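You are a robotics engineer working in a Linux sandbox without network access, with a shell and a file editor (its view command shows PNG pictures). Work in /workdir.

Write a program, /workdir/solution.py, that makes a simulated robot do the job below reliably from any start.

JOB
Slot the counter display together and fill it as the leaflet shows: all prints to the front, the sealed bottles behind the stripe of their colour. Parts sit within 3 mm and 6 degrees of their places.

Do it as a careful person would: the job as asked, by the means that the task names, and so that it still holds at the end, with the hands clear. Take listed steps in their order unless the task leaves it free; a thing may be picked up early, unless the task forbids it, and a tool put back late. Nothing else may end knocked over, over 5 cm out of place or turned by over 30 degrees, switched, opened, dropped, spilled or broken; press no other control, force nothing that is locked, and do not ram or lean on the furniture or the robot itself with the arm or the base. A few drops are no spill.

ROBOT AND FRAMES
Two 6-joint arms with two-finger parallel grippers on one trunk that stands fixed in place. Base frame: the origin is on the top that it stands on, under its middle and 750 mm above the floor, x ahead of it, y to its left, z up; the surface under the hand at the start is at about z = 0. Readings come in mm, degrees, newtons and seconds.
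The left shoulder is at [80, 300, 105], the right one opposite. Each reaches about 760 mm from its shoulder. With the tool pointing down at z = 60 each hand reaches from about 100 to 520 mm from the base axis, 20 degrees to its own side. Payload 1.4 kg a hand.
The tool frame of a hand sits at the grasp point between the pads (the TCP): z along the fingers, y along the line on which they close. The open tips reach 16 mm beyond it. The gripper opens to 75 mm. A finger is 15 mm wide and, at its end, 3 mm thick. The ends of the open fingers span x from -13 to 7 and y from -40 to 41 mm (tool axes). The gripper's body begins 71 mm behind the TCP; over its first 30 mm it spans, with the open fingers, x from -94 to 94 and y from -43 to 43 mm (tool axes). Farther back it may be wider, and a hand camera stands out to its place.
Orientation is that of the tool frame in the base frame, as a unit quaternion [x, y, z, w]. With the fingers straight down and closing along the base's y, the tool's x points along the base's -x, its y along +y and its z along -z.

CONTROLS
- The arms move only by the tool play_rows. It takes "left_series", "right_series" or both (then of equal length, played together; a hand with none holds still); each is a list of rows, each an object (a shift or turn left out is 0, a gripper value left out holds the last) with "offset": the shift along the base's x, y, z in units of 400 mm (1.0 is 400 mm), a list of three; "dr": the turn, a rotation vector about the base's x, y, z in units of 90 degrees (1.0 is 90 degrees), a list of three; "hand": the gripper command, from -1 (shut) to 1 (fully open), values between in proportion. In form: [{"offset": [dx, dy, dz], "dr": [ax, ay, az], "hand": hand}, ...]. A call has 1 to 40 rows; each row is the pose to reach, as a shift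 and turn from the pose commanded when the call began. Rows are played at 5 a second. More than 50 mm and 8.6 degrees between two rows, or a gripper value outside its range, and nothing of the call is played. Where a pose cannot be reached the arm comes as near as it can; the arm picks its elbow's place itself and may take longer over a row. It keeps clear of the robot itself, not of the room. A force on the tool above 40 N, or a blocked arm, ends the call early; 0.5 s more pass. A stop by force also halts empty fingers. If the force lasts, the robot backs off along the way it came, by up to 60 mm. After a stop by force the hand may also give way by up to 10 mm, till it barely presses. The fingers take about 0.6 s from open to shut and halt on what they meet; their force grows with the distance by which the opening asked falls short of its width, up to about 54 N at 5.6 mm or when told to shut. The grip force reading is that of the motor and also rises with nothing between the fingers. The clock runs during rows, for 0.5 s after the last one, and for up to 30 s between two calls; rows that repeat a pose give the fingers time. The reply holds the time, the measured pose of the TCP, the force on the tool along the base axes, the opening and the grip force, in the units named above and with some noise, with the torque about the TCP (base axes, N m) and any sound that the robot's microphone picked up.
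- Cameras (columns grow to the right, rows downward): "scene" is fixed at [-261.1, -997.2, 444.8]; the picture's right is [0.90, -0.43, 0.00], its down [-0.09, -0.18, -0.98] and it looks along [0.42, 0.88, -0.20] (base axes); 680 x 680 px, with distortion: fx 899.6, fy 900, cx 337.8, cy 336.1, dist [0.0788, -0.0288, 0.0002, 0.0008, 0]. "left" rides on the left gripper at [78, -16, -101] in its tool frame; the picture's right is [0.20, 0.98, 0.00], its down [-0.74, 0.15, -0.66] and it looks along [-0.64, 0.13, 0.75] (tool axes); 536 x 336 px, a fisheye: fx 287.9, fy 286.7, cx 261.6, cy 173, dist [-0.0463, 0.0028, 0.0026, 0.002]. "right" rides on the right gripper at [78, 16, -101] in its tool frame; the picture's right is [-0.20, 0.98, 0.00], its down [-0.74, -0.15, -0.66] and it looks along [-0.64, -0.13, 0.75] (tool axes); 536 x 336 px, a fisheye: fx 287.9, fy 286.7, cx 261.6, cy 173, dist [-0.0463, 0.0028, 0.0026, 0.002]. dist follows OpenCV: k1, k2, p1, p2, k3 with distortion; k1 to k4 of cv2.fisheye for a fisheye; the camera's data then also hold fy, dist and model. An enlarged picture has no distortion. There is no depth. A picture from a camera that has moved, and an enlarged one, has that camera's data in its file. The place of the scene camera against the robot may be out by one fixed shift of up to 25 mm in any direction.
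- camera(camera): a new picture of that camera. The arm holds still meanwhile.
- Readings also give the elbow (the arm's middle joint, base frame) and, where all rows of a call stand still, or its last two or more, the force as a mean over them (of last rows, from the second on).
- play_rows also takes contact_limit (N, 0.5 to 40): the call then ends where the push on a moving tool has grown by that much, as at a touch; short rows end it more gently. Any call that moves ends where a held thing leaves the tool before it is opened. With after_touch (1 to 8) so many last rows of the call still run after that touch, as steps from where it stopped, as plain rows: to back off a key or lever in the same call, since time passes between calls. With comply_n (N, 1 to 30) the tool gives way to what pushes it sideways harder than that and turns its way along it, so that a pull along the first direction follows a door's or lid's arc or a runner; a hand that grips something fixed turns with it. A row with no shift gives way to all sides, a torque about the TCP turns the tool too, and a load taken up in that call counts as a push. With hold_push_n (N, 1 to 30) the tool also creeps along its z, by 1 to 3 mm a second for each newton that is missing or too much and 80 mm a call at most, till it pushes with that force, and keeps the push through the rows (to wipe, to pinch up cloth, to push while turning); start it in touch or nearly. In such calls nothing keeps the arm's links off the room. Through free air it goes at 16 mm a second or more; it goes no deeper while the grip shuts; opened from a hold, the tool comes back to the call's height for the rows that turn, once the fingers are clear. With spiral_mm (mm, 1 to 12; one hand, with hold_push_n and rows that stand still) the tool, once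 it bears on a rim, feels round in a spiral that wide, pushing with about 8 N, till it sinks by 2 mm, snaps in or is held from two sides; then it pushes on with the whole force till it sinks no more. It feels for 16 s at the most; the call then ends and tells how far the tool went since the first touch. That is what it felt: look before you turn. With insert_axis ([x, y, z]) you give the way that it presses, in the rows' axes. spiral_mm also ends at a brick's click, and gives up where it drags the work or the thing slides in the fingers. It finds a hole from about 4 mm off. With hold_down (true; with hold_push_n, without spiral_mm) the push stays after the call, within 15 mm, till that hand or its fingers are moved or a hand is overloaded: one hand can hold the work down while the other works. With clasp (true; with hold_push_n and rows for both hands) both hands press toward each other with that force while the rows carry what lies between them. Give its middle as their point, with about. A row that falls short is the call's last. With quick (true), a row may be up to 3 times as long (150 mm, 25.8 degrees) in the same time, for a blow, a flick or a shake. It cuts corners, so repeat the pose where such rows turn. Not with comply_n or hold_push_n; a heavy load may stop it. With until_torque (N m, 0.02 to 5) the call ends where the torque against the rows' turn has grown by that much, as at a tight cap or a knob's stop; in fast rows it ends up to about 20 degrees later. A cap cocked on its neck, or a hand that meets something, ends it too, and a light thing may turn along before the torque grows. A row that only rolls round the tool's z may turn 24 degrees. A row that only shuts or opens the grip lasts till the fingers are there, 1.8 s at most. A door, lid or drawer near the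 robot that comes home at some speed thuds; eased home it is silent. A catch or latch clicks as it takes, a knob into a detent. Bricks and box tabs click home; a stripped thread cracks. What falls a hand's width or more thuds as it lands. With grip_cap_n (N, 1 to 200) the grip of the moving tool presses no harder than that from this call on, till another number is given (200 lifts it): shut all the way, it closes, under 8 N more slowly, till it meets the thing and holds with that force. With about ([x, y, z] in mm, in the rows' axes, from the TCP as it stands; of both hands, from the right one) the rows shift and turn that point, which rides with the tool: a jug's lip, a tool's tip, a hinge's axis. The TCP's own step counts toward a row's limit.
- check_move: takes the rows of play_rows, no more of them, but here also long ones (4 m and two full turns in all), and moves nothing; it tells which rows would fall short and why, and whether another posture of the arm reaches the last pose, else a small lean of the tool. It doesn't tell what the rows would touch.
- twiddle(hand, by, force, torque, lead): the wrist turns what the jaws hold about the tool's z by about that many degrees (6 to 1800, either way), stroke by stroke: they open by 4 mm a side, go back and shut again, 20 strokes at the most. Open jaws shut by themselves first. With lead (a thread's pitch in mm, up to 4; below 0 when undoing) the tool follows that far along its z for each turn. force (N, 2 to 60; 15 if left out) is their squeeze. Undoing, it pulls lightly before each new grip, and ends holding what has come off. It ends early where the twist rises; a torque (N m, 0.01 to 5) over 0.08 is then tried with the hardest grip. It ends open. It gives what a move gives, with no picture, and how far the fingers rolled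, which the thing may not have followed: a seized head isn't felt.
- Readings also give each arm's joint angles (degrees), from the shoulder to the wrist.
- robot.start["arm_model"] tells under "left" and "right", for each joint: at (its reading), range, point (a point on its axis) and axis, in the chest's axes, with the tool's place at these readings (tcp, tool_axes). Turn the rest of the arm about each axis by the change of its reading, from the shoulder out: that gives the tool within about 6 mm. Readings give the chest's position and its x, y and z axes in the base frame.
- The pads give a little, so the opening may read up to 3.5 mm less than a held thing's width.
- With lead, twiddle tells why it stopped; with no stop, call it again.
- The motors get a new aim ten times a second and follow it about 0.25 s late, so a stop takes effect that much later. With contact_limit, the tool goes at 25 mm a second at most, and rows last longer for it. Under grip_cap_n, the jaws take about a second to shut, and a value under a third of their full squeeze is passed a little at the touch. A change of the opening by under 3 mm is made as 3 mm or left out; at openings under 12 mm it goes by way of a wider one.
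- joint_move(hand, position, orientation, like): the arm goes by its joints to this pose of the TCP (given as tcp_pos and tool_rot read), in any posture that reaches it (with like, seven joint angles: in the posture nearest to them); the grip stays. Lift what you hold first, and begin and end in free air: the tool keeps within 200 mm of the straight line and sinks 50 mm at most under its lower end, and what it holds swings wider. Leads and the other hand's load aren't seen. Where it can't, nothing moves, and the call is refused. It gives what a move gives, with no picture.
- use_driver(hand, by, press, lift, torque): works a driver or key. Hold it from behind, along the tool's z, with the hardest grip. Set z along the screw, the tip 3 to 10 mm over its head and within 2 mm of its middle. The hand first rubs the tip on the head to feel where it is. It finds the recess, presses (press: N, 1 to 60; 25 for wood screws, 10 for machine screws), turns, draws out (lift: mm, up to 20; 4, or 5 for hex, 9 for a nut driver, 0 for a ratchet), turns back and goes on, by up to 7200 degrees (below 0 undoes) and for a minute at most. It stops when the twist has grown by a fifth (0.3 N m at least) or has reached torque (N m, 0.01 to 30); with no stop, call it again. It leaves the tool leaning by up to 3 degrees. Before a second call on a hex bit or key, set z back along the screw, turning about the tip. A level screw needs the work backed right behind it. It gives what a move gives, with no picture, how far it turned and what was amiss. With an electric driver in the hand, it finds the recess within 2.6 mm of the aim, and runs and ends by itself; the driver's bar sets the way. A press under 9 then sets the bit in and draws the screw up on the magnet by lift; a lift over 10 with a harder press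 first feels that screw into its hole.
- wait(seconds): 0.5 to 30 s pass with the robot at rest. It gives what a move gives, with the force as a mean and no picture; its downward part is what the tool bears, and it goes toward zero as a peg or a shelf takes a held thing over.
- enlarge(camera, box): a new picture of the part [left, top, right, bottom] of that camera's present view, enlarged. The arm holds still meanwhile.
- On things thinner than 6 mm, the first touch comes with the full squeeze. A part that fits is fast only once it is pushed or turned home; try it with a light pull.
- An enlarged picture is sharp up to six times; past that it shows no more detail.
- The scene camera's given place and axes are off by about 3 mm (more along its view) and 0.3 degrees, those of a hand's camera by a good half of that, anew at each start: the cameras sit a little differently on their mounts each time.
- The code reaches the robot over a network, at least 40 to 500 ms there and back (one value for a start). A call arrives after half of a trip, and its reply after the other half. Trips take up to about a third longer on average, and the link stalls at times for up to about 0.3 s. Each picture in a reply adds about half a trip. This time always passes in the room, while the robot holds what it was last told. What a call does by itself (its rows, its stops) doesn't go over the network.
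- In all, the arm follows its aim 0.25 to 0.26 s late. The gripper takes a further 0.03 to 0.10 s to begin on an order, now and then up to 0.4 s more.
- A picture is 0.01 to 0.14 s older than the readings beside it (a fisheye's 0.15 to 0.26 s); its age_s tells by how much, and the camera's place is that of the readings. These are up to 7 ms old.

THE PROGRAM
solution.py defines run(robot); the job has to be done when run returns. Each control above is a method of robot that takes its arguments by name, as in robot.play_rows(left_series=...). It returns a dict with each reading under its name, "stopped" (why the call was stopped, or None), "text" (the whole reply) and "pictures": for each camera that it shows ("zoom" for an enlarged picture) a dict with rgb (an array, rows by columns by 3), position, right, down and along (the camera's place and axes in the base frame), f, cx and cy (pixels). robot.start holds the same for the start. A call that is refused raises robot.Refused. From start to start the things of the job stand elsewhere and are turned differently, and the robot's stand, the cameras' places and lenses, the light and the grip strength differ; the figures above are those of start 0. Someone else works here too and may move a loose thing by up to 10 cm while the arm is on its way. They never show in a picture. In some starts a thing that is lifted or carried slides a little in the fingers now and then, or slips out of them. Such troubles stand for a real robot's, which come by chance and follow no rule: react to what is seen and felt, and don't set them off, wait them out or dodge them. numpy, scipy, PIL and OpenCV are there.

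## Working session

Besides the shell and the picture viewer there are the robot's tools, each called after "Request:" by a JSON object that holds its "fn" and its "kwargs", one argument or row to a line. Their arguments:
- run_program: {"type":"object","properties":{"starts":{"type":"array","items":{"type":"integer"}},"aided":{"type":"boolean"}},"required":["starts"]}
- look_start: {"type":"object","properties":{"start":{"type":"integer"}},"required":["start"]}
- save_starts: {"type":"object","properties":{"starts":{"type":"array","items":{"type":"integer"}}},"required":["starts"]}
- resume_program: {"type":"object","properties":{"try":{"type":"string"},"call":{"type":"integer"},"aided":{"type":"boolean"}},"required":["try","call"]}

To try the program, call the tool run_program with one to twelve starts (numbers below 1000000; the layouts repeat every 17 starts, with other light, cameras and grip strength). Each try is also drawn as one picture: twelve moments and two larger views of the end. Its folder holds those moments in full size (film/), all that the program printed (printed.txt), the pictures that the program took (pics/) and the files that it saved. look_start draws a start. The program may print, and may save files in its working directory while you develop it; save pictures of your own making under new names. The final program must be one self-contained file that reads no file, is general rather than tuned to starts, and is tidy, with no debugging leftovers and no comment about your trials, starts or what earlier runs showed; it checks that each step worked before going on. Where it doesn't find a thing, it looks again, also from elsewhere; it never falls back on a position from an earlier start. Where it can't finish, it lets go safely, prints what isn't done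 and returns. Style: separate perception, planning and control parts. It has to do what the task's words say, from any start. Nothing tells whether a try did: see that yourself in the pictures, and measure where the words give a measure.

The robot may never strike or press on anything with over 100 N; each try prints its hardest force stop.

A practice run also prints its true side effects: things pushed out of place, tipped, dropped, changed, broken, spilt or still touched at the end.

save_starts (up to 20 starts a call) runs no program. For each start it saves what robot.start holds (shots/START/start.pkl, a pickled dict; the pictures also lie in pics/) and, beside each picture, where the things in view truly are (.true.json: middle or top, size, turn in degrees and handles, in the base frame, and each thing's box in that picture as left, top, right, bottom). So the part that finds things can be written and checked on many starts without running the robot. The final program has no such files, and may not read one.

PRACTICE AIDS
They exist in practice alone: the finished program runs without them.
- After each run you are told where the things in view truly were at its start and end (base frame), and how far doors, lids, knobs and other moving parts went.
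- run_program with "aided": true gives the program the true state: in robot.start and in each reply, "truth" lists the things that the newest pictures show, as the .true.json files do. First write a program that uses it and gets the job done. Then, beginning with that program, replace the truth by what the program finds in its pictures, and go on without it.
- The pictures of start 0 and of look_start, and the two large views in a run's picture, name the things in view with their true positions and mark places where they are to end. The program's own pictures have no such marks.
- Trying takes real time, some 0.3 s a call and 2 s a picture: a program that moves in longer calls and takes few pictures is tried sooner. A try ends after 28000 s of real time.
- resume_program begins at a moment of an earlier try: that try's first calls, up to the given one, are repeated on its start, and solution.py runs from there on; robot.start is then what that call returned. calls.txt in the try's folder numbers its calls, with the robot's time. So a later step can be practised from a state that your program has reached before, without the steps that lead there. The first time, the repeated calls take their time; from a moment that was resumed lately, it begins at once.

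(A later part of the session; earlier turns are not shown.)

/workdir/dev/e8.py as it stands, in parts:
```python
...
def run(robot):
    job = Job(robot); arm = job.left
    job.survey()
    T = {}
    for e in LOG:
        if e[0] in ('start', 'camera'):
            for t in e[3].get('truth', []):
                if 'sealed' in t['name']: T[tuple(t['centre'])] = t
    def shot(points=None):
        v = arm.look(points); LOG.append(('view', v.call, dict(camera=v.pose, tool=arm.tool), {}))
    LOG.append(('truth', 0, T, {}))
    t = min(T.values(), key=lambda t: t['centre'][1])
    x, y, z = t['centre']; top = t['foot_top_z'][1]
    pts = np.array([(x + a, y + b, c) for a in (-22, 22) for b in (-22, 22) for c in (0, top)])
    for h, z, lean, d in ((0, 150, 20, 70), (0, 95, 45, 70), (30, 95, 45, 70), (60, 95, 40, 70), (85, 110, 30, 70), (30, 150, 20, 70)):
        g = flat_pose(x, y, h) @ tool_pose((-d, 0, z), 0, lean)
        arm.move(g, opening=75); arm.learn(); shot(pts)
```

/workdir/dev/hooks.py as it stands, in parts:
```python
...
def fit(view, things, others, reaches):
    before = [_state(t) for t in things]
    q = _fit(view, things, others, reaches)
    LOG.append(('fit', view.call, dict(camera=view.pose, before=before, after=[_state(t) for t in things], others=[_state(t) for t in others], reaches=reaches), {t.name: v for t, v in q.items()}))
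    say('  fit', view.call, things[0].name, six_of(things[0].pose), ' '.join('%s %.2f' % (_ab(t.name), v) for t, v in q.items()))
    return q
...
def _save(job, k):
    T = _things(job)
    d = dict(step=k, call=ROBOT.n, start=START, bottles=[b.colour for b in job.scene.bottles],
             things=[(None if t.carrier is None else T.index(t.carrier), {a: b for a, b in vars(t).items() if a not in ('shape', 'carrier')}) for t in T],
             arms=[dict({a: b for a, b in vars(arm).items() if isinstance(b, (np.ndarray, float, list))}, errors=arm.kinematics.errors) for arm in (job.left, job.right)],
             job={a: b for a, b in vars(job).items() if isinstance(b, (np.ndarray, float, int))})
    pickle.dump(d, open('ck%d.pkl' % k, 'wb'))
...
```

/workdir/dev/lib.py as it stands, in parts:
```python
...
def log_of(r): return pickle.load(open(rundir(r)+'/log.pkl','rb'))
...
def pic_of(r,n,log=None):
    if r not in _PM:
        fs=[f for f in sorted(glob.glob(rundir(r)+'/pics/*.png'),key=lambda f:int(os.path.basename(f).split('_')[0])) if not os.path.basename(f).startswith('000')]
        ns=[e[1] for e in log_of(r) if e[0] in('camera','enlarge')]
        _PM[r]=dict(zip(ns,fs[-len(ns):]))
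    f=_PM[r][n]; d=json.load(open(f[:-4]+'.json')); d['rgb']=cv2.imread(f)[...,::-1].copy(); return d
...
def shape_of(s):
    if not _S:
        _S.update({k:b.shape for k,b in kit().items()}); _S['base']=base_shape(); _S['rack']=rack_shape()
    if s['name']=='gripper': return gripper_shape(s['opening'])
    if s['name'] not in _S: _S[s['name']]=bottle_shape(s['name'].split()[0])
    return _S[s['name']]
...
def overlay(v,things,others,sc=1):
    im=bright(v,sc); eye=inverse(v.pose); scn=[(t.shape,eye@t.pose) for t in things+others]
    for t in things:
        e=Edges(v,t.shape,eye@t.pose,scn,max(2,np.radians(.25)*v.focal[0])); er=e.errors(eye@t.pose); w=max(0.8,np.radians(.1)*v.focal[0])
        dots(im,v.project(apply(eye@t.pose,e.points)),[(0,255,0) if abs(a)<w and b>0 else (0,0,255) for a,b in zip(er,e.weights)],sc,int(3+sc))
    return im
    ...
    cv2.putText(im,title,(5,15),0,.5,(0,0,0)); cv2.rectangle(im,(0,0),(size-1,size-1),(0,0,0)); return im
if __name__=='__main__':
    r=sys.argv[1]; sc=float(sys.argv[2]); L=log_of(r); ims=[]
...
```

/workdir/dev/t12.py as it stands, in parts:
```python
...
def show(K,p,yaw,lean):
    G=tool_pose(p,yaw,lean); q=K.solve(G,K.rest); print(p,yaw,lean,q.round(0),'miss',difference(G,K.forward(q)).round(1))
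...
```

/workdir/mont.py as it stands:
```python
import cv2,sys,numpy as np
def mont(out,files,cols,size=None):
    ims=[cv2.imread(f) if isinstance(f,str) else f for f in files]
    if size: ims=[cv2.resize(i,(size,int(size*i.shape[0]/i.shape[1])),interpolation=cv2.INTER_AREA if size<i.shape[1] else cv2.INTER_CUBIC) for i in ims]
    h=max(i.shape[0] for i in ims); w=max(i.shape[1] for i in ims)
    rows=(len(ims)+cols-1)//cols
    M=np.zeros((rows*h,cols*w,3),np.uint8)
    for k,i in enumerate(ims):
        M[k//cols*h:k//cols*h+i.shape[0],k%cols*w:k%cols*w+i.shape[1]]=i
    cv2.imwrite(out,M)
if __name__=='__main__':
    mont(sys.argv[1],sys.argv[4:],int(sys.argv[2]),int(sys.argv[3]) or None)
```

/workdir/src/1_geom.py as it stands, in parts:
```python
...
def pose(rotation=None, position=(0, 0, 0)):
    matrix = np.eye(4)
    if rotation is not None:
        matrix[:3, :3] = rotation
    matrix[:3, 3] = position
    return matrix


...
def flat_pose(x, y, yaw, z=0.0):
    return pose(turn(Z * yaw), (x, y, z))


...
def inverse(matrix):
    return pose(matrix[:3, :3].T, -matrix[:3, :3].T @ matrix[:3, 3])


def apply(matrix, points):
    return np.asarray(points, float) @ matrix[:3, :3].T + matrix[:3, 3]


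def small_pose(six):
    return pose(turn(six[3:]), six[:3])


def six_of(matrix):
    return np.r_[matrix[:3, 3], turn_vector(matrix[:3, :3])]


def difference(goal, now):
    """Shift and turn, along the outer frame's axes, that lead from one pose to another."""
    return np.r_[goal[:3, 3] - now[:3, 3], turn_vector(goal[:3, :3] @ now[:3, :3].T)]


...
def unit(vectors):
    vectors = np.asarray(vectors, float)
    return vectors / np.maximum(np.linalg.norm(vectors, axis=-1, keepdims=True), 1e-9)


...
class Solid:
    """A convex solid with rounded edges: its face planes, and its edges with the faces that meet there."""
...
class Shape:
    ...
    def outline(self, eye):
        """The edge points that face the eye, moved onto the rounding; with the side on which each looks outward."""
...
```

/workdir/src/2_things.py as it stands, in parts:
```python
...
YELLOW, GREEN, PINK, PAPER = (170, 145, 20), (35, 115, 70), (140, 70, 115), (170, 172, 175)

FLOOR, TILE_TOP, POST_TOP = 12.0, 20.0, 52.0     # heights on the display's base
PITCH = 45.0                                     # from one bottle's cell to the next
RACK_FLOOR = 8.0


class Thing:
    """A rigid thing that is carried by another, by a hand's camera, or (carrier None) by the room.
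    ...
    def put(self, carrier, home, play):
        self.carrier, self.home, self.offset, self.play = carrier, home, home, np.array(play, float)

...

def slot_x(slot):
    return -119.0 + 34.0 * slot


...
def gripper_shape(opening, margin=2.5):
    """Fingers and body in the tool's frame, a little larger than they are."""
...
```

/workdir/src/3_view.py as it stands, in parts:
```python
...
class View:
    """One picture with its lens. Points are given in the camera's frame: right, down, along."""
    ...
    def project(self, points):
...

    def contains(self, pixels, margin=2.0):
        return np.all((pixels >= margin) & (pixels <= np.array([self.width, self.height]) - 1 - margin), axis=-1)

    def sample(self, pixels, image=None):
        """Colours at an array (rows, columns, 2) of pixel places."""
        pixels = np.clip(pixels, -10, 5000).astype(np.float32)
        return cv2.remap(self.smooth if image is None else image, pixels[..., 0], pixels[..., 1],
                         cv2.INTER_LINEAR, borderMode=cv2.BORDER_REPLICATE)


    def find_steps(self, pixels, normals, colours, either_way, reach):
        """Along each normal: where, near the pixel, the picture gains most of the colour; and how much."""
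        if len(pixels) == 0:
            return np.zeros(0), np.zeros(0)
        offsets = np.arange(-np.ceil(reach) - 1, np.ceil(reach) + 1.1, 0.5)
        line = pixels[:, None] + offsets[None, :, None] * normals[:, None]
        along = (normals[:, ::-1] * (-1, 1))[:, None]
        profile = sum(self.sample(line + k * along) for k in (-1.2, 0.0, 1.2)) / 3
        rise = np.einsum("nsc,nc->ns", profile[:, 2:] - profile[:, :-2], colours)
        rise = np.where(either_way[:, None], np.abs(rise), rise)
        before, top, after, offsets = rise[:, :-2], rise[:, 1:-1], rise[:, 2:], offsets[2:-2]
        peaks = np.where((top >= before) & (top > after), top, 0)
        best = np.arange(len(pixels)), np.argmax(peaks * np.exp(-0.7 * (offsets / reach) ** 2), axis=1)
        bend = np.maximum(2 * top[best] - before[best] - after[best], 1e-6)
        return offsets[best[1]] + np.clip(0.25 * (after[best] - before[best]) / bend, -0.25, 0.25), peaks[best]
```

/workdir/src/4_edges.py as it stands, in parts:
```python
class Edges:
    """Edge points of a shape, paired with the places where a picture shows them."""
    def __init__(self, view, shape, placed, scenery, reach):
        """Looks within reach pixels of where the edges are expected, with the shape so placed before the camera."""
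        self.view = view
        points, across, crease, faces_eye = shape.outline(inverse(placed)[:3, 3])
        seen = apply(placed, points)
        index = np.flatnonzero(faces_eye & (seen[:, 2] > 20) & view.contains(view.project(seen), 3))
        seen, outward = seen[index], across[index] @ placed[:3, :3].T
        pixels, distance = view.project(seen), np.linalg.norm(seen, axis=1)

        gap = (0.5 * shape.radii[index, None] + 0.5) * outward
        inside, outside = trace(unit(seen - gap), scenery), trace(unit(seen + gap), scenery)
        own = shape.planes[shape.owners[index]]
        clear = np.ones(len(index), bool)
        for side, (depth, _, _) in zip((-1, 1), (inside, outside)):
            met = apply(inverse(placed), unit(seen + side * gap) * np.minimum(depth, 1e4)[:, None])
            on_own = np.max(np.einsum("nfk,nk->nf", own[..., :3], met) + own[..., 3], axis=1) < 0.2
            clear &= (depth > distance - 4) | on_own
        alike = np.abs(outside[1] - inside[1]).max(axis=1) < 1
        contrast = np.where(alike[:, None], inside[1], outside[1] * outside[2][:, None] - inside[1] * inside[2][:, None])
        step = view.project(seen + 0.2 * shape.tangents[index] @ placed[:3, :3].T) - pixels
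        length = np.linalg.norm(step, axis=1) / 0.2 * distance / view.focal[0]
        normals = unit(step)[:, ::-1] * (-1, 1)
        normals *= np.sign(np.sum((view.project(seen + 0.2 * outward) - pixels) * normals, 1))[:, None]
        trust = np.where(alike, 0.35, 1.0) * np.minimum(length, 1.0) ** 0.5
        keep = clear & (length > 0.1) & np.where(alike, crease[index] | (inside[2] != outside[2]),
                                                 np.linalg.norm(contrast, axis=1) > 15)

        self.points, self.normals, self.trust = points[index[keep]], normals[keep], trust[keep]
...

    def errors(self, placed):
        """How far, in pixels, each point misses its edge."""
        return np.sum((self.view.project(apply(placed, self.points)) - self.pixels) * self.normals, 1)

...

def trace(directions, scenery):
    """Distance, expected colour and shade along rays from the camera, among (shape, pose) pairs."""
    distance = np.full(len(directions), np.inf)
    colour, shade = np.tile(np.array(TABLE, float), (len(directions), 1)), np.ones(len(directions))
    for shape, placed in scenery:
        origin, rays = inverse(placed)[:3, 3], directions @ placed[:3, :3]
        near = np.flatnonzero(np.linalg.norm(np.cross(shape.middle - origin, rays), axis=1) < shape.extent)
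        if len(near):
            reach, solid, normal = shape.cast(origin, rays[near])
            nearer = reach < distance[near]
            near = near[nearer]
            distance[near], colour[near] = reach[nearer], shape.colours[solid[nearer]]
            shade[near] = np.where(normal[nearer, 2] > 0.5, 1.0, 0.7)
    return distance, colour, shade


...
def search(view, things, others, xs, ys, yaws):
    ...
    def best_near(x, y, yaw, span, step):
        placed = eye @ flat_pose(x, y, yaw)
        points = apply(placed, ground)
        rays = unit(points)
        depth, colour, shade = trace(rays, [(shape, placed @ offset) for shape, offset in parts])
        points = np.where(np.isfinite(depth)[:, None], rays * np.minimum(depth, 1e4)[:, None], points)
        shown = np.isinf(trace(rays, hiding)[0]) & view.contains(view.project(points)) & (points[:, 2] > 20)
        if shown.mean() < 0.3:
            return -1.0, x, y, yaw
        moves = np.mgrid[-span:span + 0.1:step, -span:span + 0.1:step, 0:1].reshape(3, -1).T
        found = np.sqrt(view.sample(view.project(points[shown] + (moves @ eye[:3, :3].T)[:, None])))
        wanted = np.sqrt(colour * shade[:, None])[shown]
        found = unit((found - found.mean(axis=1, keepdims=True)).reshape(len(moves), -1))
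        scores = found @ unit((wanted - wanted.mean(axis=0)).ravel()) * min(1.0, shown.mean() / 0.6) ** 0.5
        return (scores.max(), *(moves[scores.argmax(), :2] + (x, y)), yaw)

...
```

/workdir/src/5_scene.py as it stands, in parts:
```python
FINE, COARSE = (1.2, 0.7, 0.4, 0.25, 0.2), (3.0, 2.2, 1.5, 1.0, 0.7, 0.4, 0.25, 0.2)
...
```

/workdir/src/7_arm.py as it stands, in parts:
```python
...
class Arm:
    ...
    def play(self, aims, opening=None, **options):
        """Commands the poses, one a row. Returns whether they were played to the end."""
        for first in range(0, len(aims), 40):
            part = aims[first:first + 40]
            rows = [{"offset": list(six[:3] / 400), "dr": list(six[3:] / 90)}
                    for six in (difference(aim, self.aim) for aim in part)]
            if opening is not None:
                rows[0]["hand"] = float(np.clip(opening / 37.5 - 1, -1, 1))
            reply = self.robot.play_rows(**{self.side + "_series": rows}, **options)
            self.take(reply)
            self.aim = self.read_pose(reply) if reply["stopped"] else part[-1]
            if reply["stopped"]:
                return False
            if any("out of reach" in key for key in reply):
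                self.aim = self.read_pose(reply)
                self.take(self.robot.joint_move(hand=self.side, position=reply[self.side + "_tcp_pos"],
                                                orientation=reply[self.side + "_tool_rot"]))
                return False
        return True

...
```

Request:
{"fn": "run_program", "kwargs": {
  "starts": [8,5,15],
  "aided": true
}}

```text
start 8: the program ran to its end; ended at 41 s after 24 calls; force stops 0; side effects: none; picture: runs/015_start8/film.png
truly, at the start (base frame, mm): price ticket middle [234.0, 40.0, 24.0], turned -90.0 degrees; short divider middle [266.0, 40.0, 33.0], turned -90.0 degrees; short divider middle [300.0, 40.0, 33.0], turned -90.0 degrees; long divider middle [335.0, 40.0, 33.0], turned -90.0 degrees; striped front board middle [369.0, 40.0, 34.0], turned -90.0 degrees; sloped side board middle [403.0, 40.0, 51.0], turned -90.0 degrees; sloped side board middle [437.0, 40.0, 51.0], turned -90.0 degrees; tall sign board middle [474.0, 40.0, 101.0], turned -90.0 degrees; sealed lemon spray middle [372.0, 463.0, 64.0], turned 0.0 degrees; sealed mint spray middle [240.0, 462.0, 64.0], turned 50.0 degrees; sealed rose spray middle [306.0, 397.0, 64.0], turned 100.0 degrees; sealed lemon spray middle [240.0, 396.0, 64.0], turned 150.0 degrees; sealed mint spray middle [461.0, 337.0, 60.0], turned 129.0 degrees; sealed rose spray middle [306.0, 463.0, 64.0], turned -110.0 degrees; dust cap middle [395.0, -248.0, 112.0], turned 40.0 degrees; black spray button middle [395.0, -248.0, 113.0], slid to -0.0 (shut 0.0, open 6.0)
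truly, at the end (base frame, mm): price ticket middle [234.0, 40.0, 24.0], turned -90.0 degrees; short divider middle [266.0, 40.0, 33.0], turned -90.0 degrees; short divider middle [300.0, 40.0, 33.0], turned -90.0 degrees; long divider middle [335.0, 40.0, 33.0], turned -90.0 degrees; striped front board middle [369.0, 40.0, 34.0], turned -90.0 degrees; sloped side board middle [403.0, 40.0, 51.0], turned -90.0 degrees; sloped side board middle [437.0, 40.0, 51.0], turned -90.0 degrees; tall sign board middle [474.0, 40.0, 101.0], turned -90.0 degrees; sealed lemon spray middle [372.0, 463.0, 64.0], turned 0.0 degrees; sealed mint spray middle [240.0, 462.0, 64.0], turned 50.0 degrees; sealed rose spray middle [306.0, 397.0, 64.0], turned 100.0 degrees; sealed lemon spray middle [240.0, 396.0, 64.0], turned 150.0 degrees; sealed mint spray middle [461.0, 337.0, 60.0], turned 129.0 degrees; sealed rose spray middle [306.0, 463.0, 64.0], turned -110.0 degrees; dust cap middle [395.0, -248.0, 112.0], turned 40.0 degrees; black spray button middle [395.0, -248.0, 113.0], slid to -0.0 (shut 0.0, open 6.0)
truly, parts that move: black spray button slides from 0 (shut) to 6 (open) mm: -0 at the start, -0 to -0 on the way, -0 at the end

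start 5: the program ran to its end; ended at 42 s after 24 calls; force stops 0; side effects: none; picture: runs/015_start5/film.png
truly, at the start (base frame, mm): price ticket middle [234.0, 40.0, 24.0], turned -90.0 degrees; short divider middle [266.0, 40.0, 33.0], turned -90.0 degrees; short divider middle [300.0, 40.0, 33.0], turned -90.0 degrees; long divider middle [335.0, 40.0, 33.0], turned -90.0 degrees; striped front board middle [369.0, 40.0, 34.0], turned -90.0 degrees; sloped side board middle [403.0, 40.0, 51.0], turned -90.0 degrees; sloped side board middle [437.0, 40.0, 51.0], turned -90.0 degrees; tall sign board middle [474.0, 40.0, 101.0], turned -90.0 degrees; sealed lemon spray middle [409.0, 480.0, 64.0], turned 3.0 degrees; sealed mint spray middle [277.0, 473.0, 64.0], turned 53.0 degrees; sealed rose spray middle [448.0, 326.0, 60.0], turned -154.0 degrees; sealed lemon spray middle [281.0, 407.0, 64.0], turned 153.0 degrees; sealed mint spray middle [413.0, 414.0, 64.0], turned -157.0 degrees; sealed rose spray middle [343.0, 477.0, 64.0], turned -107.0 degrees; dust cap middle [395.0, -248.0, 112.0], turned 40.0 degrees; black spray button middle [395.0, -248.0, 113.0], slid to -0.0 (shut 0.0, open 6.0)
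truly, at the end (base frame, mm): price ticket middle [234.0, 40.0, 24.0], turned -90.0 degrees; short divider middle [266.0, 40.0, 33.0], turned -90.0 degrees; short divider middle [300.0, 40.0, 33.0], turned -90.0 degrees; long divider middle [335.0, 40.0, 33.0], turned -90.0 degrees; striped front board middle [369.0, 40.0, 34.0], turned -90.0 degrees; sloped side board middle [403.0, 40.0, 51.0], turned -90.0 degrees; sloped side board middle [437.0, 40.0, 51.0], turned -90.0 degrees; tall sign board middle [474.0, 40.0, 101.0], turned -90.0 degrees; sealed lemon spray middle [409.0, 480.0, 64.0], turned 3.0 degrees; sealed mint spray middle [277.0, 473.0, 64.0], turned 53.0 degrees; sealed rose spray middle [448.0, 326.0, 60.0], turned -154.0 degrees; sealed lemon spray middle [281.0, 407.0, 64.0], turned 153.0 degrees; sealed mint spray middle [413.0, 414.0, 64.0], turned -157.0 degrees; sealed rose spray middle [343.0, 477.0, 64.0], turned -107.0 degrees; dust cap middle [395.0, -248.0, 112.0], turned 40.0 degrees; black spray button middle [395.0, -248.0, 113.0], slid to -0.0 (shut 0.0, open 6.0)
truly, parts that move: black spray button slides from 0 (shut) to 6 (open) mm: -0 at the start, -0 to -0 on the way, -0 at the end

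start 15: the program ran to its end; ended at 46 s after 24 calls; force stops 0; side effects: none; picture: runs/015_start15/film.png
truly, at the start (base frame, mm): price ticket middle [234.0, 40.0, 24.0], turned -90.0 degrees; short divider middle [266.0, 40.0, 33.0], turned -90.0 degrees; short divider middle [300.0, 40.0, 33.0], turned -90.0 degrees; long divider middle [335.0, 40.0, 33.0], turned -90.0 degrees; striped front board middle [369.0, 40.0, 34.0], turned -90.0 degrees; sloped side board middle [403.0, 40.0, 51.0], turned -90.0 degrees; sloped side board middle [437.0, 40.0, 51.0], turned -90.0 degrees; tall sign board middle [474.0, 40.0, 101.0], turned -90.0 degrees; sealed lemon spray middle [431.0, 494.0, 64.0], turned 4.0 degrees; sealed mint spray middle [300.0, 485.0, 64.0], turned 54.0 degrees; sealed rose spray middle [370.0, 424.0, 64.0], turned 104.0 degrees; sealed lemon spray middle [453.0, 335.0, 60.0], turned -35.0 degrees; sealed mint spray middle [436.0, 428.0, 64.0], turned -156.0 degrees; sealed rose spray middle [366.0, 489.0, 64.0], turned -106.0 degrees; dust cap middle [395.0, -248.0, 112.0], turned 40.0 degrees; black spray button middle [395.0, -248.0, 113.0], slid to -0.0 (shut 0.0, open 6.0)
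truly, at the end (base frame, mm): price ticket middle [234.0, 40.0, 24.0], turned -90.0 degrees; short divider middle [266.0, 40.0, 33.0], turned -90.0 degrees; short divider middle [300.0, 40.0, 33.0], turned -90.0 degrees; long divider middle [335.0, 40.0, 33.0], turned -90.0 degrees; striped front board middle [369.0, 40.0, 34.0], turned -90.0 degrees; sloped side board middle [403.0, 40.0, 51.0], turned -90.0 degrees; sloped side board middle [437.0, 40.0, 51.0], turned -90.0 degrees; tall sign board middle [474.0, 40.0, 101.0], turned -90.0 degrees; sealed lemon spray middle [431.0, 494.0, 64.0], turned 4.0 degrees; sealed mint spray middle [300.0, 485.0, 64.0], turned 54.0 degrees; sealed rose spray middle [370.0, 424.0, 64.0], turned 104.0 degrees; sealed lemon spray middle [453.0, 335.0, 60.0], turned -35.0 degrees; sealed mint spray middle [436.0, 428.0, 64.0], turned -156.0 degrees; sealed rose spray middle [366.0, 489.0, 64.0], turned -106.0 degrees; dust cap middle [395.0, -248.0, 112.0], turned 40.0 degrees; black spray button middle [395.0, -248.0, 113.0], slid to -0.0 (shut 0.0, open 6.0)
truly, parts that move: black spray button slides from 0 (shut) to 6 (open) mm: -0 at the start, -0 to -0 on the way, -0 at the end
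```

```bash
cd /workdir; a=($(ls runs/015_start8/pics/*zoom.png)); b=($(ls runs/015_start5/pics/*zoom.png)); c=($(ls runs/015_start15/pics/*zoom.png)); python3 mont.py v/a.png 3 536 ${a[1]} ${b[2]} ${c[1]}
```

```text
(no output)
```

View /workdir/v/a.png

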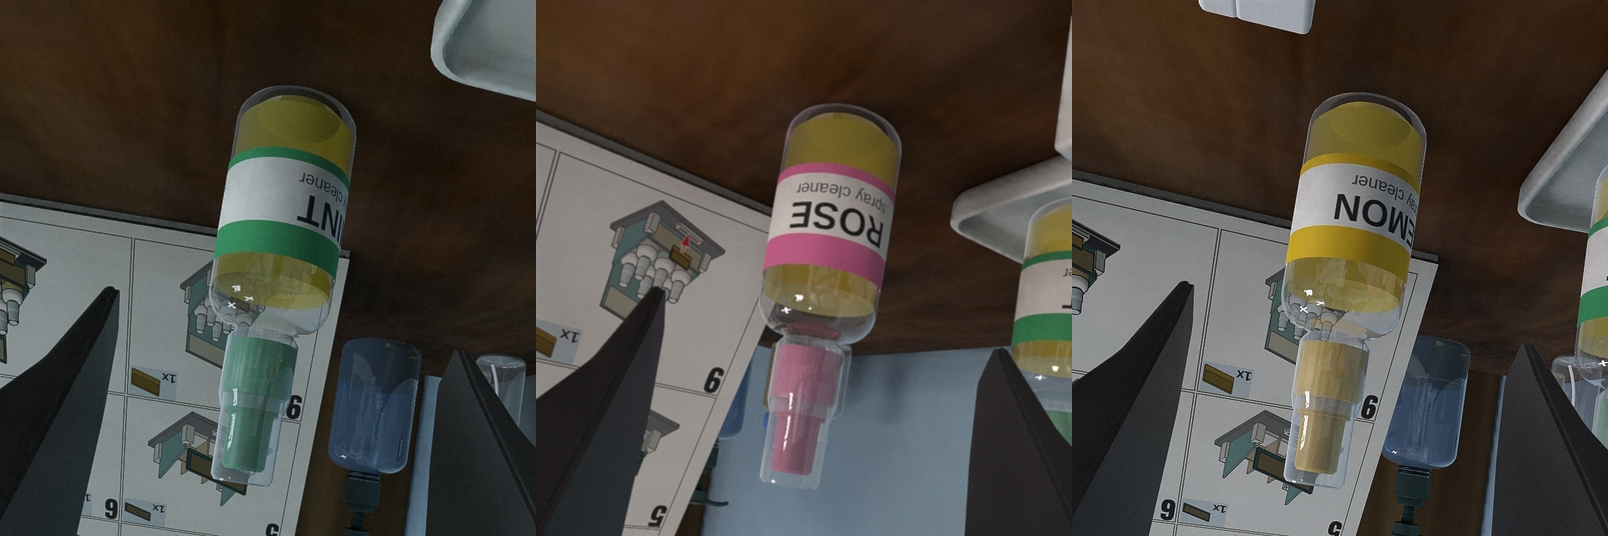

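```bash
cd /workdir/dev; cat > t14.py <<'E'
from lib import *
ims=[]
for r,k in (('015_start8',1),('015_start5',2),('015_start15',1)):
    L=log_of(r); V=[e for e in L if e[0]=='view']; T=[e for e in L if e[0]=='truth'][0][2]; t=min(T.values(),key=lambda t:t['centre'][1])
    v=View(pic_of(r,V[k][1])); v.pose=V[k][2]['camera']; c=np.r_[t['centre'][:2],0]; eye=inverse(v.pose)
    d=v.pose[:3,3]-c; print(d); d=unit(d*(1,1,0)); s=np.cross(Z,d)
    zz,uu=np.mgrid[125:-10:-1/6,-25:25:1/6]
    im=v.sample(v.project(apply(eye,c+uu[...,None]*s+zz[...,None]*Z)),v.rgb)
    aa=uu/19.6; im2=v.sample(v.project(apply(eye,c+19.6*(np.sin(aa)[...,None]*s+np.cos(aa)[...,None]*d)+zz[...,None]*Z)),v.rgb)
    for m in (im,im2)[:2 if r!='015_start15' else 1]:
        m=np.ascontiguousarray(np.clip(255*(m[...,::-1]/200)**.8,0,255).astype(np.uint8))
        for z in range(0,125,5): y=int((125-z)*6); cv2.line(m,(0,y),(20 if z%10==0 else 10,y),(0,255,255)); z%10 or cv2.putText(m,str(z),(22,y+4),0,.4,(0,255,255))
        for z in range(0,125,5):
            for u in range(-20,21,5): cv2.circle(m,(int((u+25)*6),int((125-z)*6)),1,(0,0,255),-1)
        ims.append(m)
cv2.imwrite('/workdir/v/a.png',np.hstack(ims))
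E
python3 t14.py
```

```text
[-195.32  -15.68  114.44]
[-164.92 -112.69  110.24]
[-195.15  -14.66  112.81]
```

View /workdir/v/a.png

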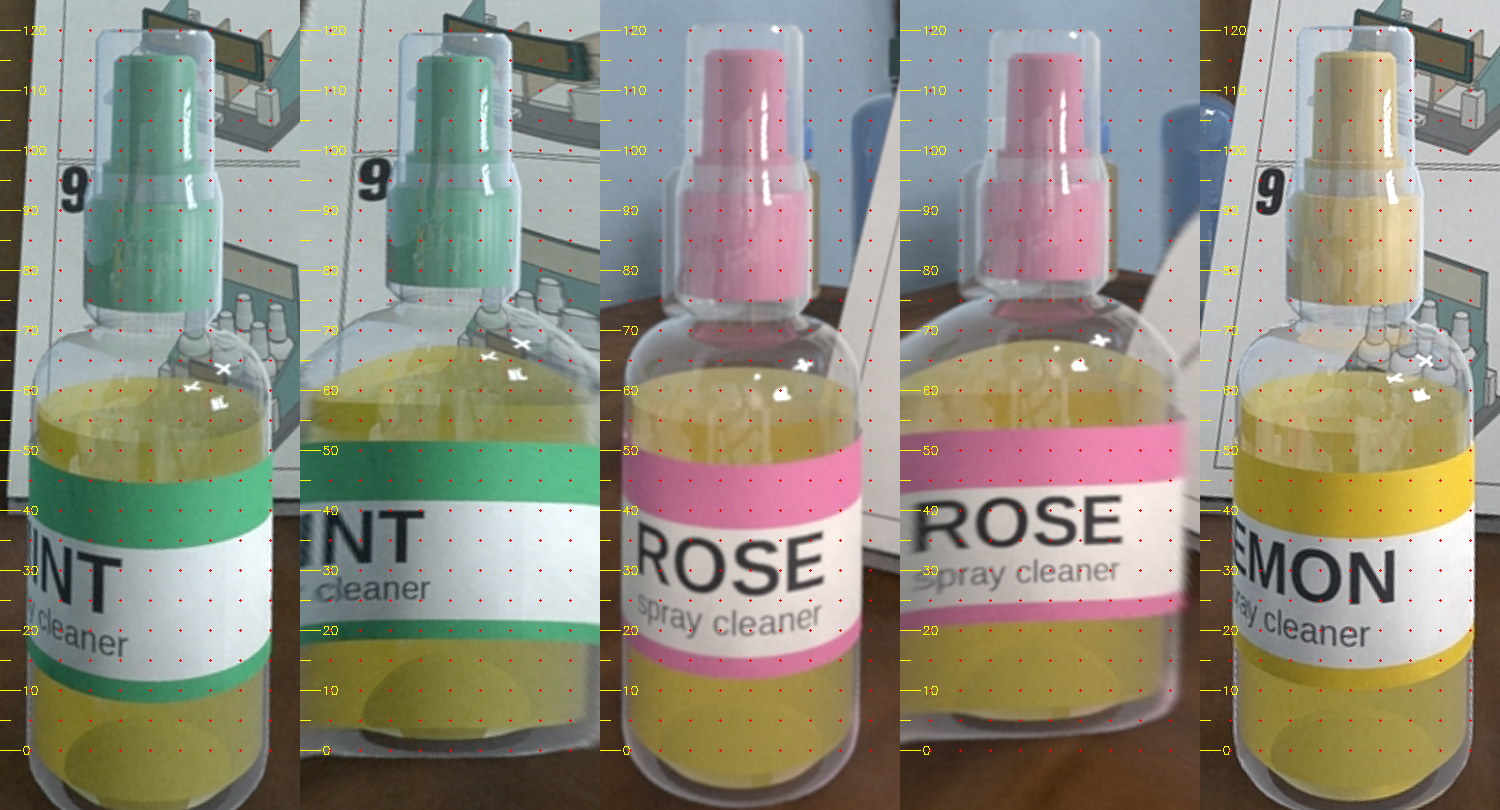

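```bash
cd /workdir; python3 - <<'E'
p='/workdir/src/4_edges.py'; s=open(p).read()
a=s.index('        self.view = view\n'); b=s.index('    def errors(self, placed)')
new='''        self.view = view
        expect = round_edges if isinstance(shape, Round) else sharp_edges
        points, tangents, outward, contrast, either_way, trust = expect(view, shape, placed, scenery)
        seen = apply(placed, points)
        pixels = view.project(seen)
        step = view.project(apply(placed, points + 0.2 * tangents)) - pixels
        length = np.linalg.norm(step, axis=1) / 0.2 * np.linalg.norm(seen, axis=1) / view.focal[0]
        normals = unit(step)[:, ::-1] * (-1, 1)
        normals *= np.sign(np.sum((view.project(apply(placed, points + 0.2 * outward)) - pixels) * normals, 1))[:, None]
        keep = length > 0.1

        self.points, self.normals = points[keep], normals[keep]
        self.trust = (trust * np.minimum(length, 1.0) ** 0.5)[keep]
        place, strength = view.find_steps(pixels[keep], self.normals, unit(contrast[keep]), either_way[keep], reach)
        self.pixels = pixels[keep] + place[:, None] * self.normals
        self.weights = self.trust * np.clip((strength - 2) / 8, 0, 1)

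'''
s=s[:a]+new+s[b:]
s=s.replace('''def trace(directions, scenery):''','''def sharp_edges(view, shape, placed, scenery):
    """The edge points of flat-faced solids that should show.

    With each come its tangent, its outer side, the colour gained toward that side, whether the colour may as well
    be lost, and how far to trust it.
    """
    points, across, crease, faces_eye = shape.outline(inverse(placed)[:3, 3])
    index = np.flatnonzero(faces_eye & view.shows(apply(placed, points)))
    seen = apply(placed, points[index])
    gap = (0.5 * shape.radii[index, None] + 0.5) * across[index] @ placed[:3, :3].T
    inside, outside = trace(unit(seen - gap), scenery), trace(unit(seen + gap), scenery)
    own = shape.planes[shape.owners[index]]
    keep = np.ones(len(index), bool)
    for side, (depth, _, _) in zip((-1, 1), (inside, outside)):
        met = apply(inverse(placed), unit(seen + side * gap) * np.minimum(depth, 1e4)[:, None])
        on_own = np.max(np.einsum("nfk,nk->nf", own[..., :3], met) + own[..., 3], axis=1) < 0.2
        keep &= (depth > np.linalg.norm(seen, axis=1) - 4) | on_own
    alike = np.abs(outside[1] - inside[1]).max(axis=1) < 1
    contrast = np.where(alike[:, None], inside[1], outside[1] * outside[2][:, None] - inside[1] * inside[2][:, None])
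    keep &= np.where(alike, crease[index] | (inside[2] != outside[2]), np.linalg.norm(contrast, axis=1) > 15)
    index, alike = index[keep], alike[keep]
    return points[index], shape.tangents[index], across[index], contrast[keep], alike, np.where(alike, 0.35, 1.0)


def round_edges(view, shape, placed, scenery):
    """The same for a round thing: its rings and flanks."""
    eye = inverse(placed)[:3, 3]
    bearing, rows = np.arctan2(eye[1], eye[0]), []

    def add(radius, height, angle, flank, contrast, trust):
        out = np.array([np.cos(bearing + angle), np.sin(bearing + angle), 0])
        around = np.cross(Z, out)
        tangent, outward = (Z, out) if flank else (around, Z if abs(angle) < np.radians(80) else out)
        rows.append(np.r_[radius * out + height * Z, tangent, outward, contrast, trust])

    for radius, height, (first, last), contrast, trust in shape.rings:
        for angle in np.radians(np.linspace(first, last, round((last - first) * radius / 130))):
            for side in (-1, 1):
                add(radius, height, side * angle, False, contrast, trust)
    for radius, (low, high), contrast, trust in shape.flanks:
        for height in np.arange(low, high, 2.5):
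            for side in (-1, 1):
                add(radius, height, side * np.arccos(min(radius / np.hypot(*eye[:2]), 1)), True, contrast, trust)
    rows = np.array(rows)
    rows = rows[in_sight(view, apply(placed, rows[:, :3]), [item for item in scenery if item[1] is not placed])]
    return rows[:, 0:3], rows[:, 3:6], rows[:, 6:9], rows[:, 9:12], np.zeros(len(rows), bool), rows[:, 12]


def in_sight(view, points, scenery):
    """Which points lie in the picture with nothing in front of them."""
    return view.shows(points) & (trace(unit(points), scenery)[0] > np.linalg.norm(points, axis=1) - 4)


def trace(directions, scenery):''')
s=s.replace("view.contains(view.project(points)) & (points[:, 2] > 20)","view.shows(points)")
open(p,'w').write(s)
p='/workdir/src/3_view.py'; s=open(p).read()
a=s.index('    def contains'); b=s.index('    def sample')
s=s[:a]+'''    def shows(self, points):
        pixels = self.project(points)
        return (points[..., 2] > 20) & np.all((pixels >= 3) & (pixels <= (self.width - 4, self.height - 4)), axis=-1)

'''+s[b:]
s=s.replace('\n\n\n    def find_steps','\n\n    def find_steps')
open(p,'w').write(s)
p='/workdir/src/2_things.py'; s=open(p).read()
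s=s.replace('''def slot_x(slot):''','''class Round(Shape):
    """A bottle's shape about its z, with the rings and flanks at which its colour changes."""

    def __init__(self, band, cap):
        def drum(profile, colour):
            angles = np.radians(np.arange(0, 360, 36))
            return Solid([(r * np.cos(a), r * np.sin(a), z) for r, z in profile for a in angles], colour)

        def tint(colour):
            return np.subtract(colour, np.mean(colour))

        super().__init__([drum(((21, 0), (21, 62)), LIQUID), drum(((21, 62), (12, 74)), LIQUID),
                          drum(((12.5, 74), (11, BOTTLE_HEIGHT)), cap)], 50.0)
        paper, to_liquid = np.subtract(PAPER, band), np.subtract(LIQUID, band)
        self.rings = [(LABEL_RADIUS, 20, (3, 65), -to_liquid, 0.5), (LABEL_RADIUS, 23, (3, 65), paper, 1),
                      (LABEL_RADIUS, 43.5, (3, 65), -paper, 1), (LABEL_RADIUS, 53.5, (3, 65), to_liquid, 0.6),
                      (10.3, 76.5, (5, 65), np.subtract(cap, LIQUID), 0.5), (6.7, 116.3, (95, 175), -tint(cap), 1)]
        self.flanks = [(LABEL_RADIUS, (45, 53), -tint(band), 0.6), (LABEL_RADIUS, (25, 42), -np.array(PAPER), 0.4),
                       (10.3, (80, 92), -tint(cap), 0.5), (7.0, (102, 115), -tint(cap), 0.8)]


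class Bottle(Thing):
    """A sealed bottle. Its z runs up from the middle of its foot, and its prints face along its x, both ways."""

    def __init__(self, kind):
        super().__init__(kind + " bottle", Round(*BOTTLE_COLOURS[kind]))
        self.kind, self.seat = kind, None
        self.foot = np.array([-X, X]) * LABEL_RADIUS


def slot_x(slot):''')
s=s.replace('''RACK_FLOOR = 8.0
''','''RACK_FLOOR = 8.0
BOTTLE_HEIGHT, LABEL_RADIUS, COVER_WIDTH = 120.5, 20.0, 19.5
''').replace('''
FLOOR, TILE_TOP''','''LIQUID = (110, 98, 35)
BOTTLE_COLOURS = {"lemon": ((170, 135, 20), (150, 125, 65)),      # the label's bands, and the sprayer
                  "mint": ((40, 125, 75), (80, 135, 105)),
                  "rose": ((165, 75, 120), (155, 100, 125))}

FLOOR, TILE_TOP''')
open(p,'w').write(s)
p='/workdir/dev/lib.py'; s=open(p).read()
s=s.replace("bottle_shape(s['name'].split()[0])","Bottle(s['name'].split()[0]).shape")
s=s.replace("scn=[(t.shape,eye@t.pose) for t in things+others]","P={t:eye@t.pose for t in things+others}; scn=[(t.shape,P[t]) for t in things+others]").replace("Edges(v,t.shape,eye@t.pose,","Edges(v,t.shape,P[t],")
open(p,'w').write(s)
p='/workdir/dev/hooks.py'; s=open(p).read()
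s=s.replace("b.colour for b","b.kind for b")
open(p,'w').write(s)
E
cd dev; cat > t15.py <<'E'
from lib import *
def views(r):
    L=log_of(r); T=[e for e in L if e[0]=='truth'][0][2]; out=[]; op=75
    for e in L:
        if e[0]=='play_rows': op=e[3]['left_opening']
        if e[0]=='view':
            v=View(pic_of(r,e[1])); v.pose=e[2]['camera']; g=Thing('gripper',gripper_shape(op)); g.offset=e[2]['tool']; v.call=e[1]; out.append((v,g))
    B=[]
    for t in T.values():
        b=Bottle(t['name'].split()[1]); b.put(None,flat_pose(*t['centre'][:2],t['yaw'],t['foot_top_z'][0]),(4,4,3,1,1,.01)); B.append(b)
    return out,B
if __name__=='__main__':
  ims=[]
  for r in('015_start8','015_start5','015_start15'):
    V,B=views(r); b=min(B,key=lambda b:b.pose[1,3])
    for k,(v,g) in enumerate(V):
        b.offset=b.home; q=fit(v,[b],[g],COARSE); print(r,k,difference(b.pose,b.home),q[b].round(2))
        if k in(0,3): ims.append(overlay(v,[b],[g])[60:,130:410])
  mont('/workdir/v/a.png',ims,6,280)
E
OMP_NUM_THREADS=1 python3 t15.py
```

```text
015_start8 0 [ 2.18  0.69 -1.17  0.51 -1.3   0.  ] 0.91
015_start8 1 [ 2.2   0.04 -2.37  0.28 -0.4   0.  ] 0.62
015_start8 2 [ 1.57  3.74 -1.96  0.2  -0.14  0.  ] 0.5
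015_start8 3 [-0.17  2.66 -0.09  0.2  -0.12  0.  ] 0.48
015_start8 4 [-0.48  2.38  0.16  0.26 -0.01  0.  ] 0.53
015_start8 5 [ 2.43  2.6  -0.94  1.03 -0.95  0.  ] 0.87
015_start5 0 [ 4.23  1.55 -0.34  0.5  -1.2  -0.  ] 0.88
015_start5 1 [ 2.12  1.24 -1.45  0.32 -0.21  0.  ] 0.51
015_start5 2 [ 1.07  2.61 -0.15  0.3   0.07  0.  ] 0.54
015_start5 3 [ 1.78  1.6   2.47  0.09 -0.37 -0.  ] 0.57
015_start5 4 [ 1.47  5.15  1.36  0.22 -0.24 -0.  ] 0.53
015_start5 5 [ 4.37  3.13 -0.11  0.68 -0.85 -0.  ] 0.75
015_start15 0 [ 2.89  0.09 -1.59  0.36 -1.19 -0.  ] 0.89
015_start15 1 [ 1.09 -0.45 -0.69  0.15 -0.03  0.  ] 0.55
015_start15 2 [ 0.09  1.54 -0.12  0.26  0.11  0.  ] 0.52
015_start15 3 [ 0.2   1.3  -0.14  0.34 -0.1   0.  ] 0.58
015_start15 4 [-0.3   1.73 -2.12  0.38  0.17  0.  ] 0.57
015_start15 5 [ 2.48  1.61 -1.5   0.94 -1.04 -0.  ] 0.91
```

View /workdir/v/a.png

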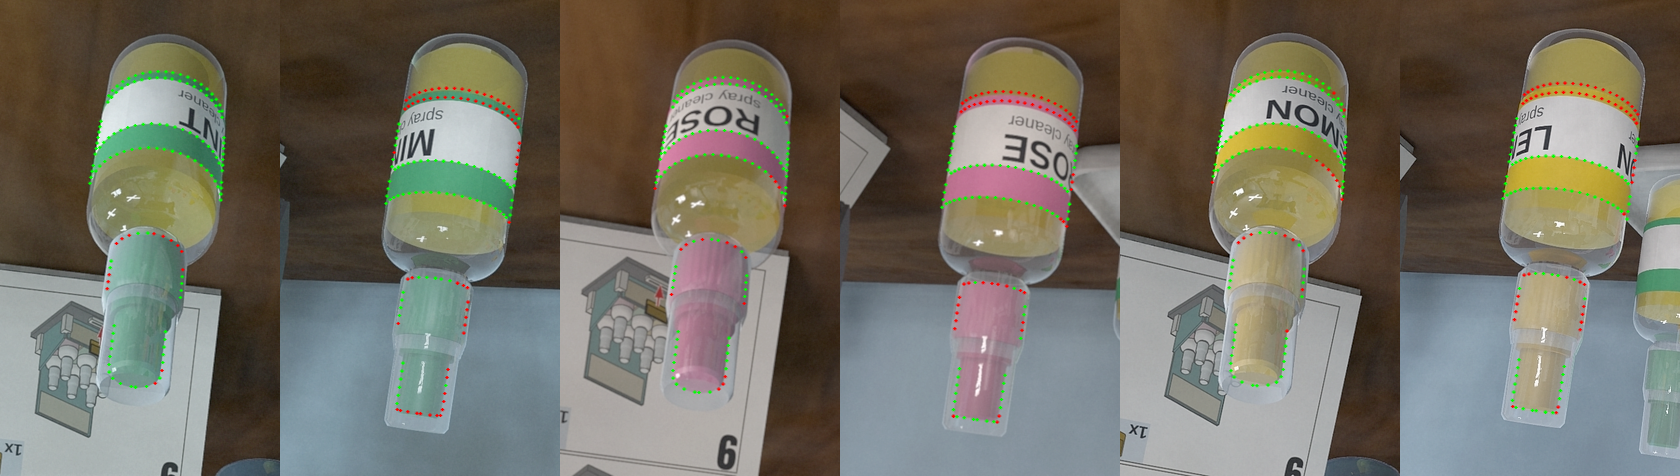

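```bash
cd /workdir/dev; cat > t16.py <<'E'
from t15 import *
data=[]
for r in('015_start8','015_start5','015_start15'):
    V,B=views(r); b=min(B,key=lambda b:b.pose[1,3])
    for v,g in V: c=Bottle(b.kind); c.put(None,b.home,(2.5,2.5,1.5,.3,.3,.01)); data.append((v,g,c))
for r in('014_start0','014_start1','014_start8'):
    V,B=views(r)
    for k,kind in enumerate(('lemon','mint','rose')):
        b=min((b for b in B if b.kind==kind),key=lambda b:b.pose[1,3]); v,g=V[4+9*k+1]; c=Bottle(kind); c.put(None,b.home,(2.5,2.5,1.5,.3,.3,.01)); data.append((v,g,c))
D=np.array([20,19.3,22.5,43.5,53.5,10.3,76.5,6.7,116.3,10.3,7.0])
def setdims(sh,D):
    rz=[(D[0],D[1]),(D[0],D[2]),(D[0],D[3]),(D[0],D[4]),(D[5],D[6]),(D[7],D[8])]
    sh.rings=[(*a,*b[2:]) for a,b in zip(rz,sh.rings)]; sh.flanks=[(a,*b[1:]) for a,b in zip((D[0],D[0],D[9],D[10]),sh.flanks)]
for it in range(3):
    E=[]
    for v,g,b in data:
        setdims(b.shape,D); q=fit(v,[b],[g],COARSE if it==0 else FINE); P=inverse(v.pose)@b.pose
        e=Edges(v,b.shape,P,[(g.shape,inverse(v.pose)@g.pose)],4); r=np.hypot(*e.points[:,:2].T); z=e.points[:,2]
        zi=np.full(len(z),-1)
        for k in(1,2,3,4,6,8): zi[np.abs(z-D[k])<1e-6]=k
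        ri=np.where(r>15,0,np.where(zi==6,5,np.where(zi==8,7,np.where(z<95,9,10))))
        E.append((e,zi,ri,e.points.copy(),q[b]))
    def res(x):
        out=[(x[:11]-D)*.2]
        for (v,g,b),(e,zi,ri,p0,_),s in zip(data,E,x[11:].reshape(-1,5)):
            p=p0.copy(); p[:,:2]=unit(p[:,:2])*x[ri][:,None]; p[:,2]=np.where(zi>=0,x[zi],p[:,2]); e.points=p
            W=b.pose@small_pose(np.r_[s,0]); out+= [e.errors(inverse(v.pose)@W)*e.weights, six_of(inverse(b.home)@W)[:5]/b.play[:5]]
        return np.concatenate(out)
    o=least_squares(res,np.r_[D,np.zeros(5*len(data))],loss='soft_l1',f_scale=.7,max_nfev=6); D=o.x[:11]; print(D,np.array([e[4] for e in E]))
print(np.array([difference(b.pose,b.home)[:5] for v,g,b in data]).T)
E
time OMP_NUM_THREADS=1 python3 t16.py
```

```text
[ 19.87  20.5   23.77  43.27  53.01   9.8   75.65   6.61 115.84  10.71   6.91] [0.46 0.39 0.38 0.52 0.53 0.46 0.5  0.41 0.52 0.55 0.47 0.48 0.47 0.49 0.49 0.59 0.48 0.49 0.67 0.46 0.32 0.76 0.49 0.28 0.66 0.65 0.32]
[ 19.73  21.61  24.79  43.97  53.62   9.4   75.87   6.56 116.02  10.71   6.86] [0.77 0.72 0.67 0.74 0.8  0.81 0.76 0.71 0.8  0.81 0.71 0.86 0.8  0.78 0.81 0.92 0.9  0.85 0.66 0.73 0.37 0.75 0.73 0.71 0.68 0.74 0.35]
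[ 19.72  21.53  24.71  43.87  53.53   9.16  75.71   6.55 115.85  10.69   6.87] [0.8  0.74 0.72 0.75 0.8  0.82 0.77 0.72 0.8  0.81 0.71 0.87 0.87 0.77 0.79 0.92 0.91 0.87 0.67 0.76 0.42 0.81 0.77 0.74 0.6  0.76 0.35]
[[-0.97 -4.31 -3.73 -1.62 -0.5   0.01  1.3  -1.84 -1.2   1.22  1.41  2.23 -0.15 -2.29 -1.84 -0.79 -0.22  0.11 -0.19  1.82 -0.71 -0.34  0.38  0.27  0.04  1.28 -0.47]
 [ 0.17 -0.38  0.29 -0.12  0.61  0.64  1.06  0.87  0.87  0.86  2.28  1.64 -0.26 -0.71 -0.01 -0.85 -0.43 -0.12  1.72  2.71  1.97  2.99  1.62  2.53  3.56  0.63  1.55]
 [-0.08 -0.62 -0.26  0.62  0.52  0.1   0.54 -0.64  0.28  2.1   2.28  0.67 -0.56  0.03  0.21  0.21 -1.44 -0.74  0.31  0.29  0.37  0.02 -0.33 -0.4   0.07  0.56 -0.48]
 [ 0.09  0.08  0.04  0.01  0.01  0.07  0.07  0.11  0.09 -0.08 -0.1   0.07  0.15  0.07  0.12  0.1   0.1   0.12  0.06  0.11 -0.    0.16  0.13  0.12 -0.01  0.11  0.06]
 [ 0.03  0.04  0.06  0.04  0.    0.03  0.04  0.01  0.06 -0.07 -0.05  0.04  0.04  0.03  0.09 -0.01  0.07  0.05  0.09 -0.02 -0.08  0.08  0.02  0.07  0.08  0.04 -0.01]]
real	0m17.190s
user	0m16.412s
sys	0m0.671s
```

```bash
cd /workdir; python3 - <<'E'
p='/workdir/src/2_things.py'; s=open(p).read()
s=s.replace("120.5, 20.0, 19.5","120.5, 19.7, 19.5").replace("(LABEL_RADIUS, 20,","(LABEL_RADIUS, 21.5,").replace("(LABEL_RADIUS, 23,","(LABEL_RADIUS, 24.7,").replace("(LABEL_RADIUS, 43.5,","(LABEL_RADIUS, 43.9,")
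s=s.replace("(10.3, 76.5,","(9.2, 75.7,").replace("(6.7, 116.3,","(6.55, 115.9,").replace("(10.3, (80","(10.7, (80").replace("(7.0, (102","(6.9, (102").replace("(25, 42)","(26, 43)")
open(p,'w').write(s)
E
cd dev; cat > t17.py <<'E'
from t15 import *
data=[]
for r in('015_start8','015_start5','015_start15'):
    V,B=views(r); b=min(B,key=lambda b:b.pose[1,3])
    for v,g in V: c=Bottle(b.kind); c.put(None,b.home,(2.5,2.5,1.5,.3,.3,.01)); data.append((v,g,c))
bad=[]
for r in('014_start0','014_start1','014_start8'):
    V,B=views(r)
    for k,kind in enumerate(('lemon','mint','rose')):
        b=min((b for b in B if b.kind==kind),key=lambda b:b.pose[1,3]); v,g=V[4+9*k+1]; c=Bottle(kind); c.put(None,b.home,(2.5,2.5,1.5,.3,.3,.01)); data.append((v,g,c))
zz,aa=np.mgrid[46:22:-.25,-180:180:.75]
acc={k:[0,1e-6] for k in BOTTLE_COLOURS}
for v,g,b in data:
    q=fit(v,[b],[g],COARSE)[b]
    if q<.55: bad.append(overlay(v,[b],[g])); continue
    P=inverse(v.pose)@b.pose; e=inverse(P)[:3,3]; n=np.stack([np.cos(np.radians(aa)),np.sin(np.radians(aa)),0*aa],-1); p=n*LABEL_RADIUS+zz[...,None]*Z
    w=np.clip(np.sum(unit((e-p)*(1,1,0))*n,-1)-.45,0,1)**2*np.sum(unit(e-p)*n,-1)**2
    im=v.sample(v.project(apply(P,p)),v.rgb).mean(-1); im/=np.percentile(im[12:80],80,axis=0)+1
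    acc[b.kind][0]+=im*w; acc[b.kind][1]+=w
pickle.dump(acc,open('/workdir/v/labels.pkl','wb'))
im=np.vstack([np.clip(a/w*220,0,255) for a,w in acc.values()]).astype(np.uint8); im=cv2.cvtColor(cv2.resize(im,None,fx=2,fy=2),cv2.COLOR_GRAY2BGR)
for a in range(0,961,120): cv2.line(im,(a,0),(a,600),(0,0,255))
mont('/workdir/v/a.png',[im]+[np.hstack(bad)]*bool(bad),1)
E
OMP_NUM_THREADS=1 python3 t17.py
```

```text
(no output)
```

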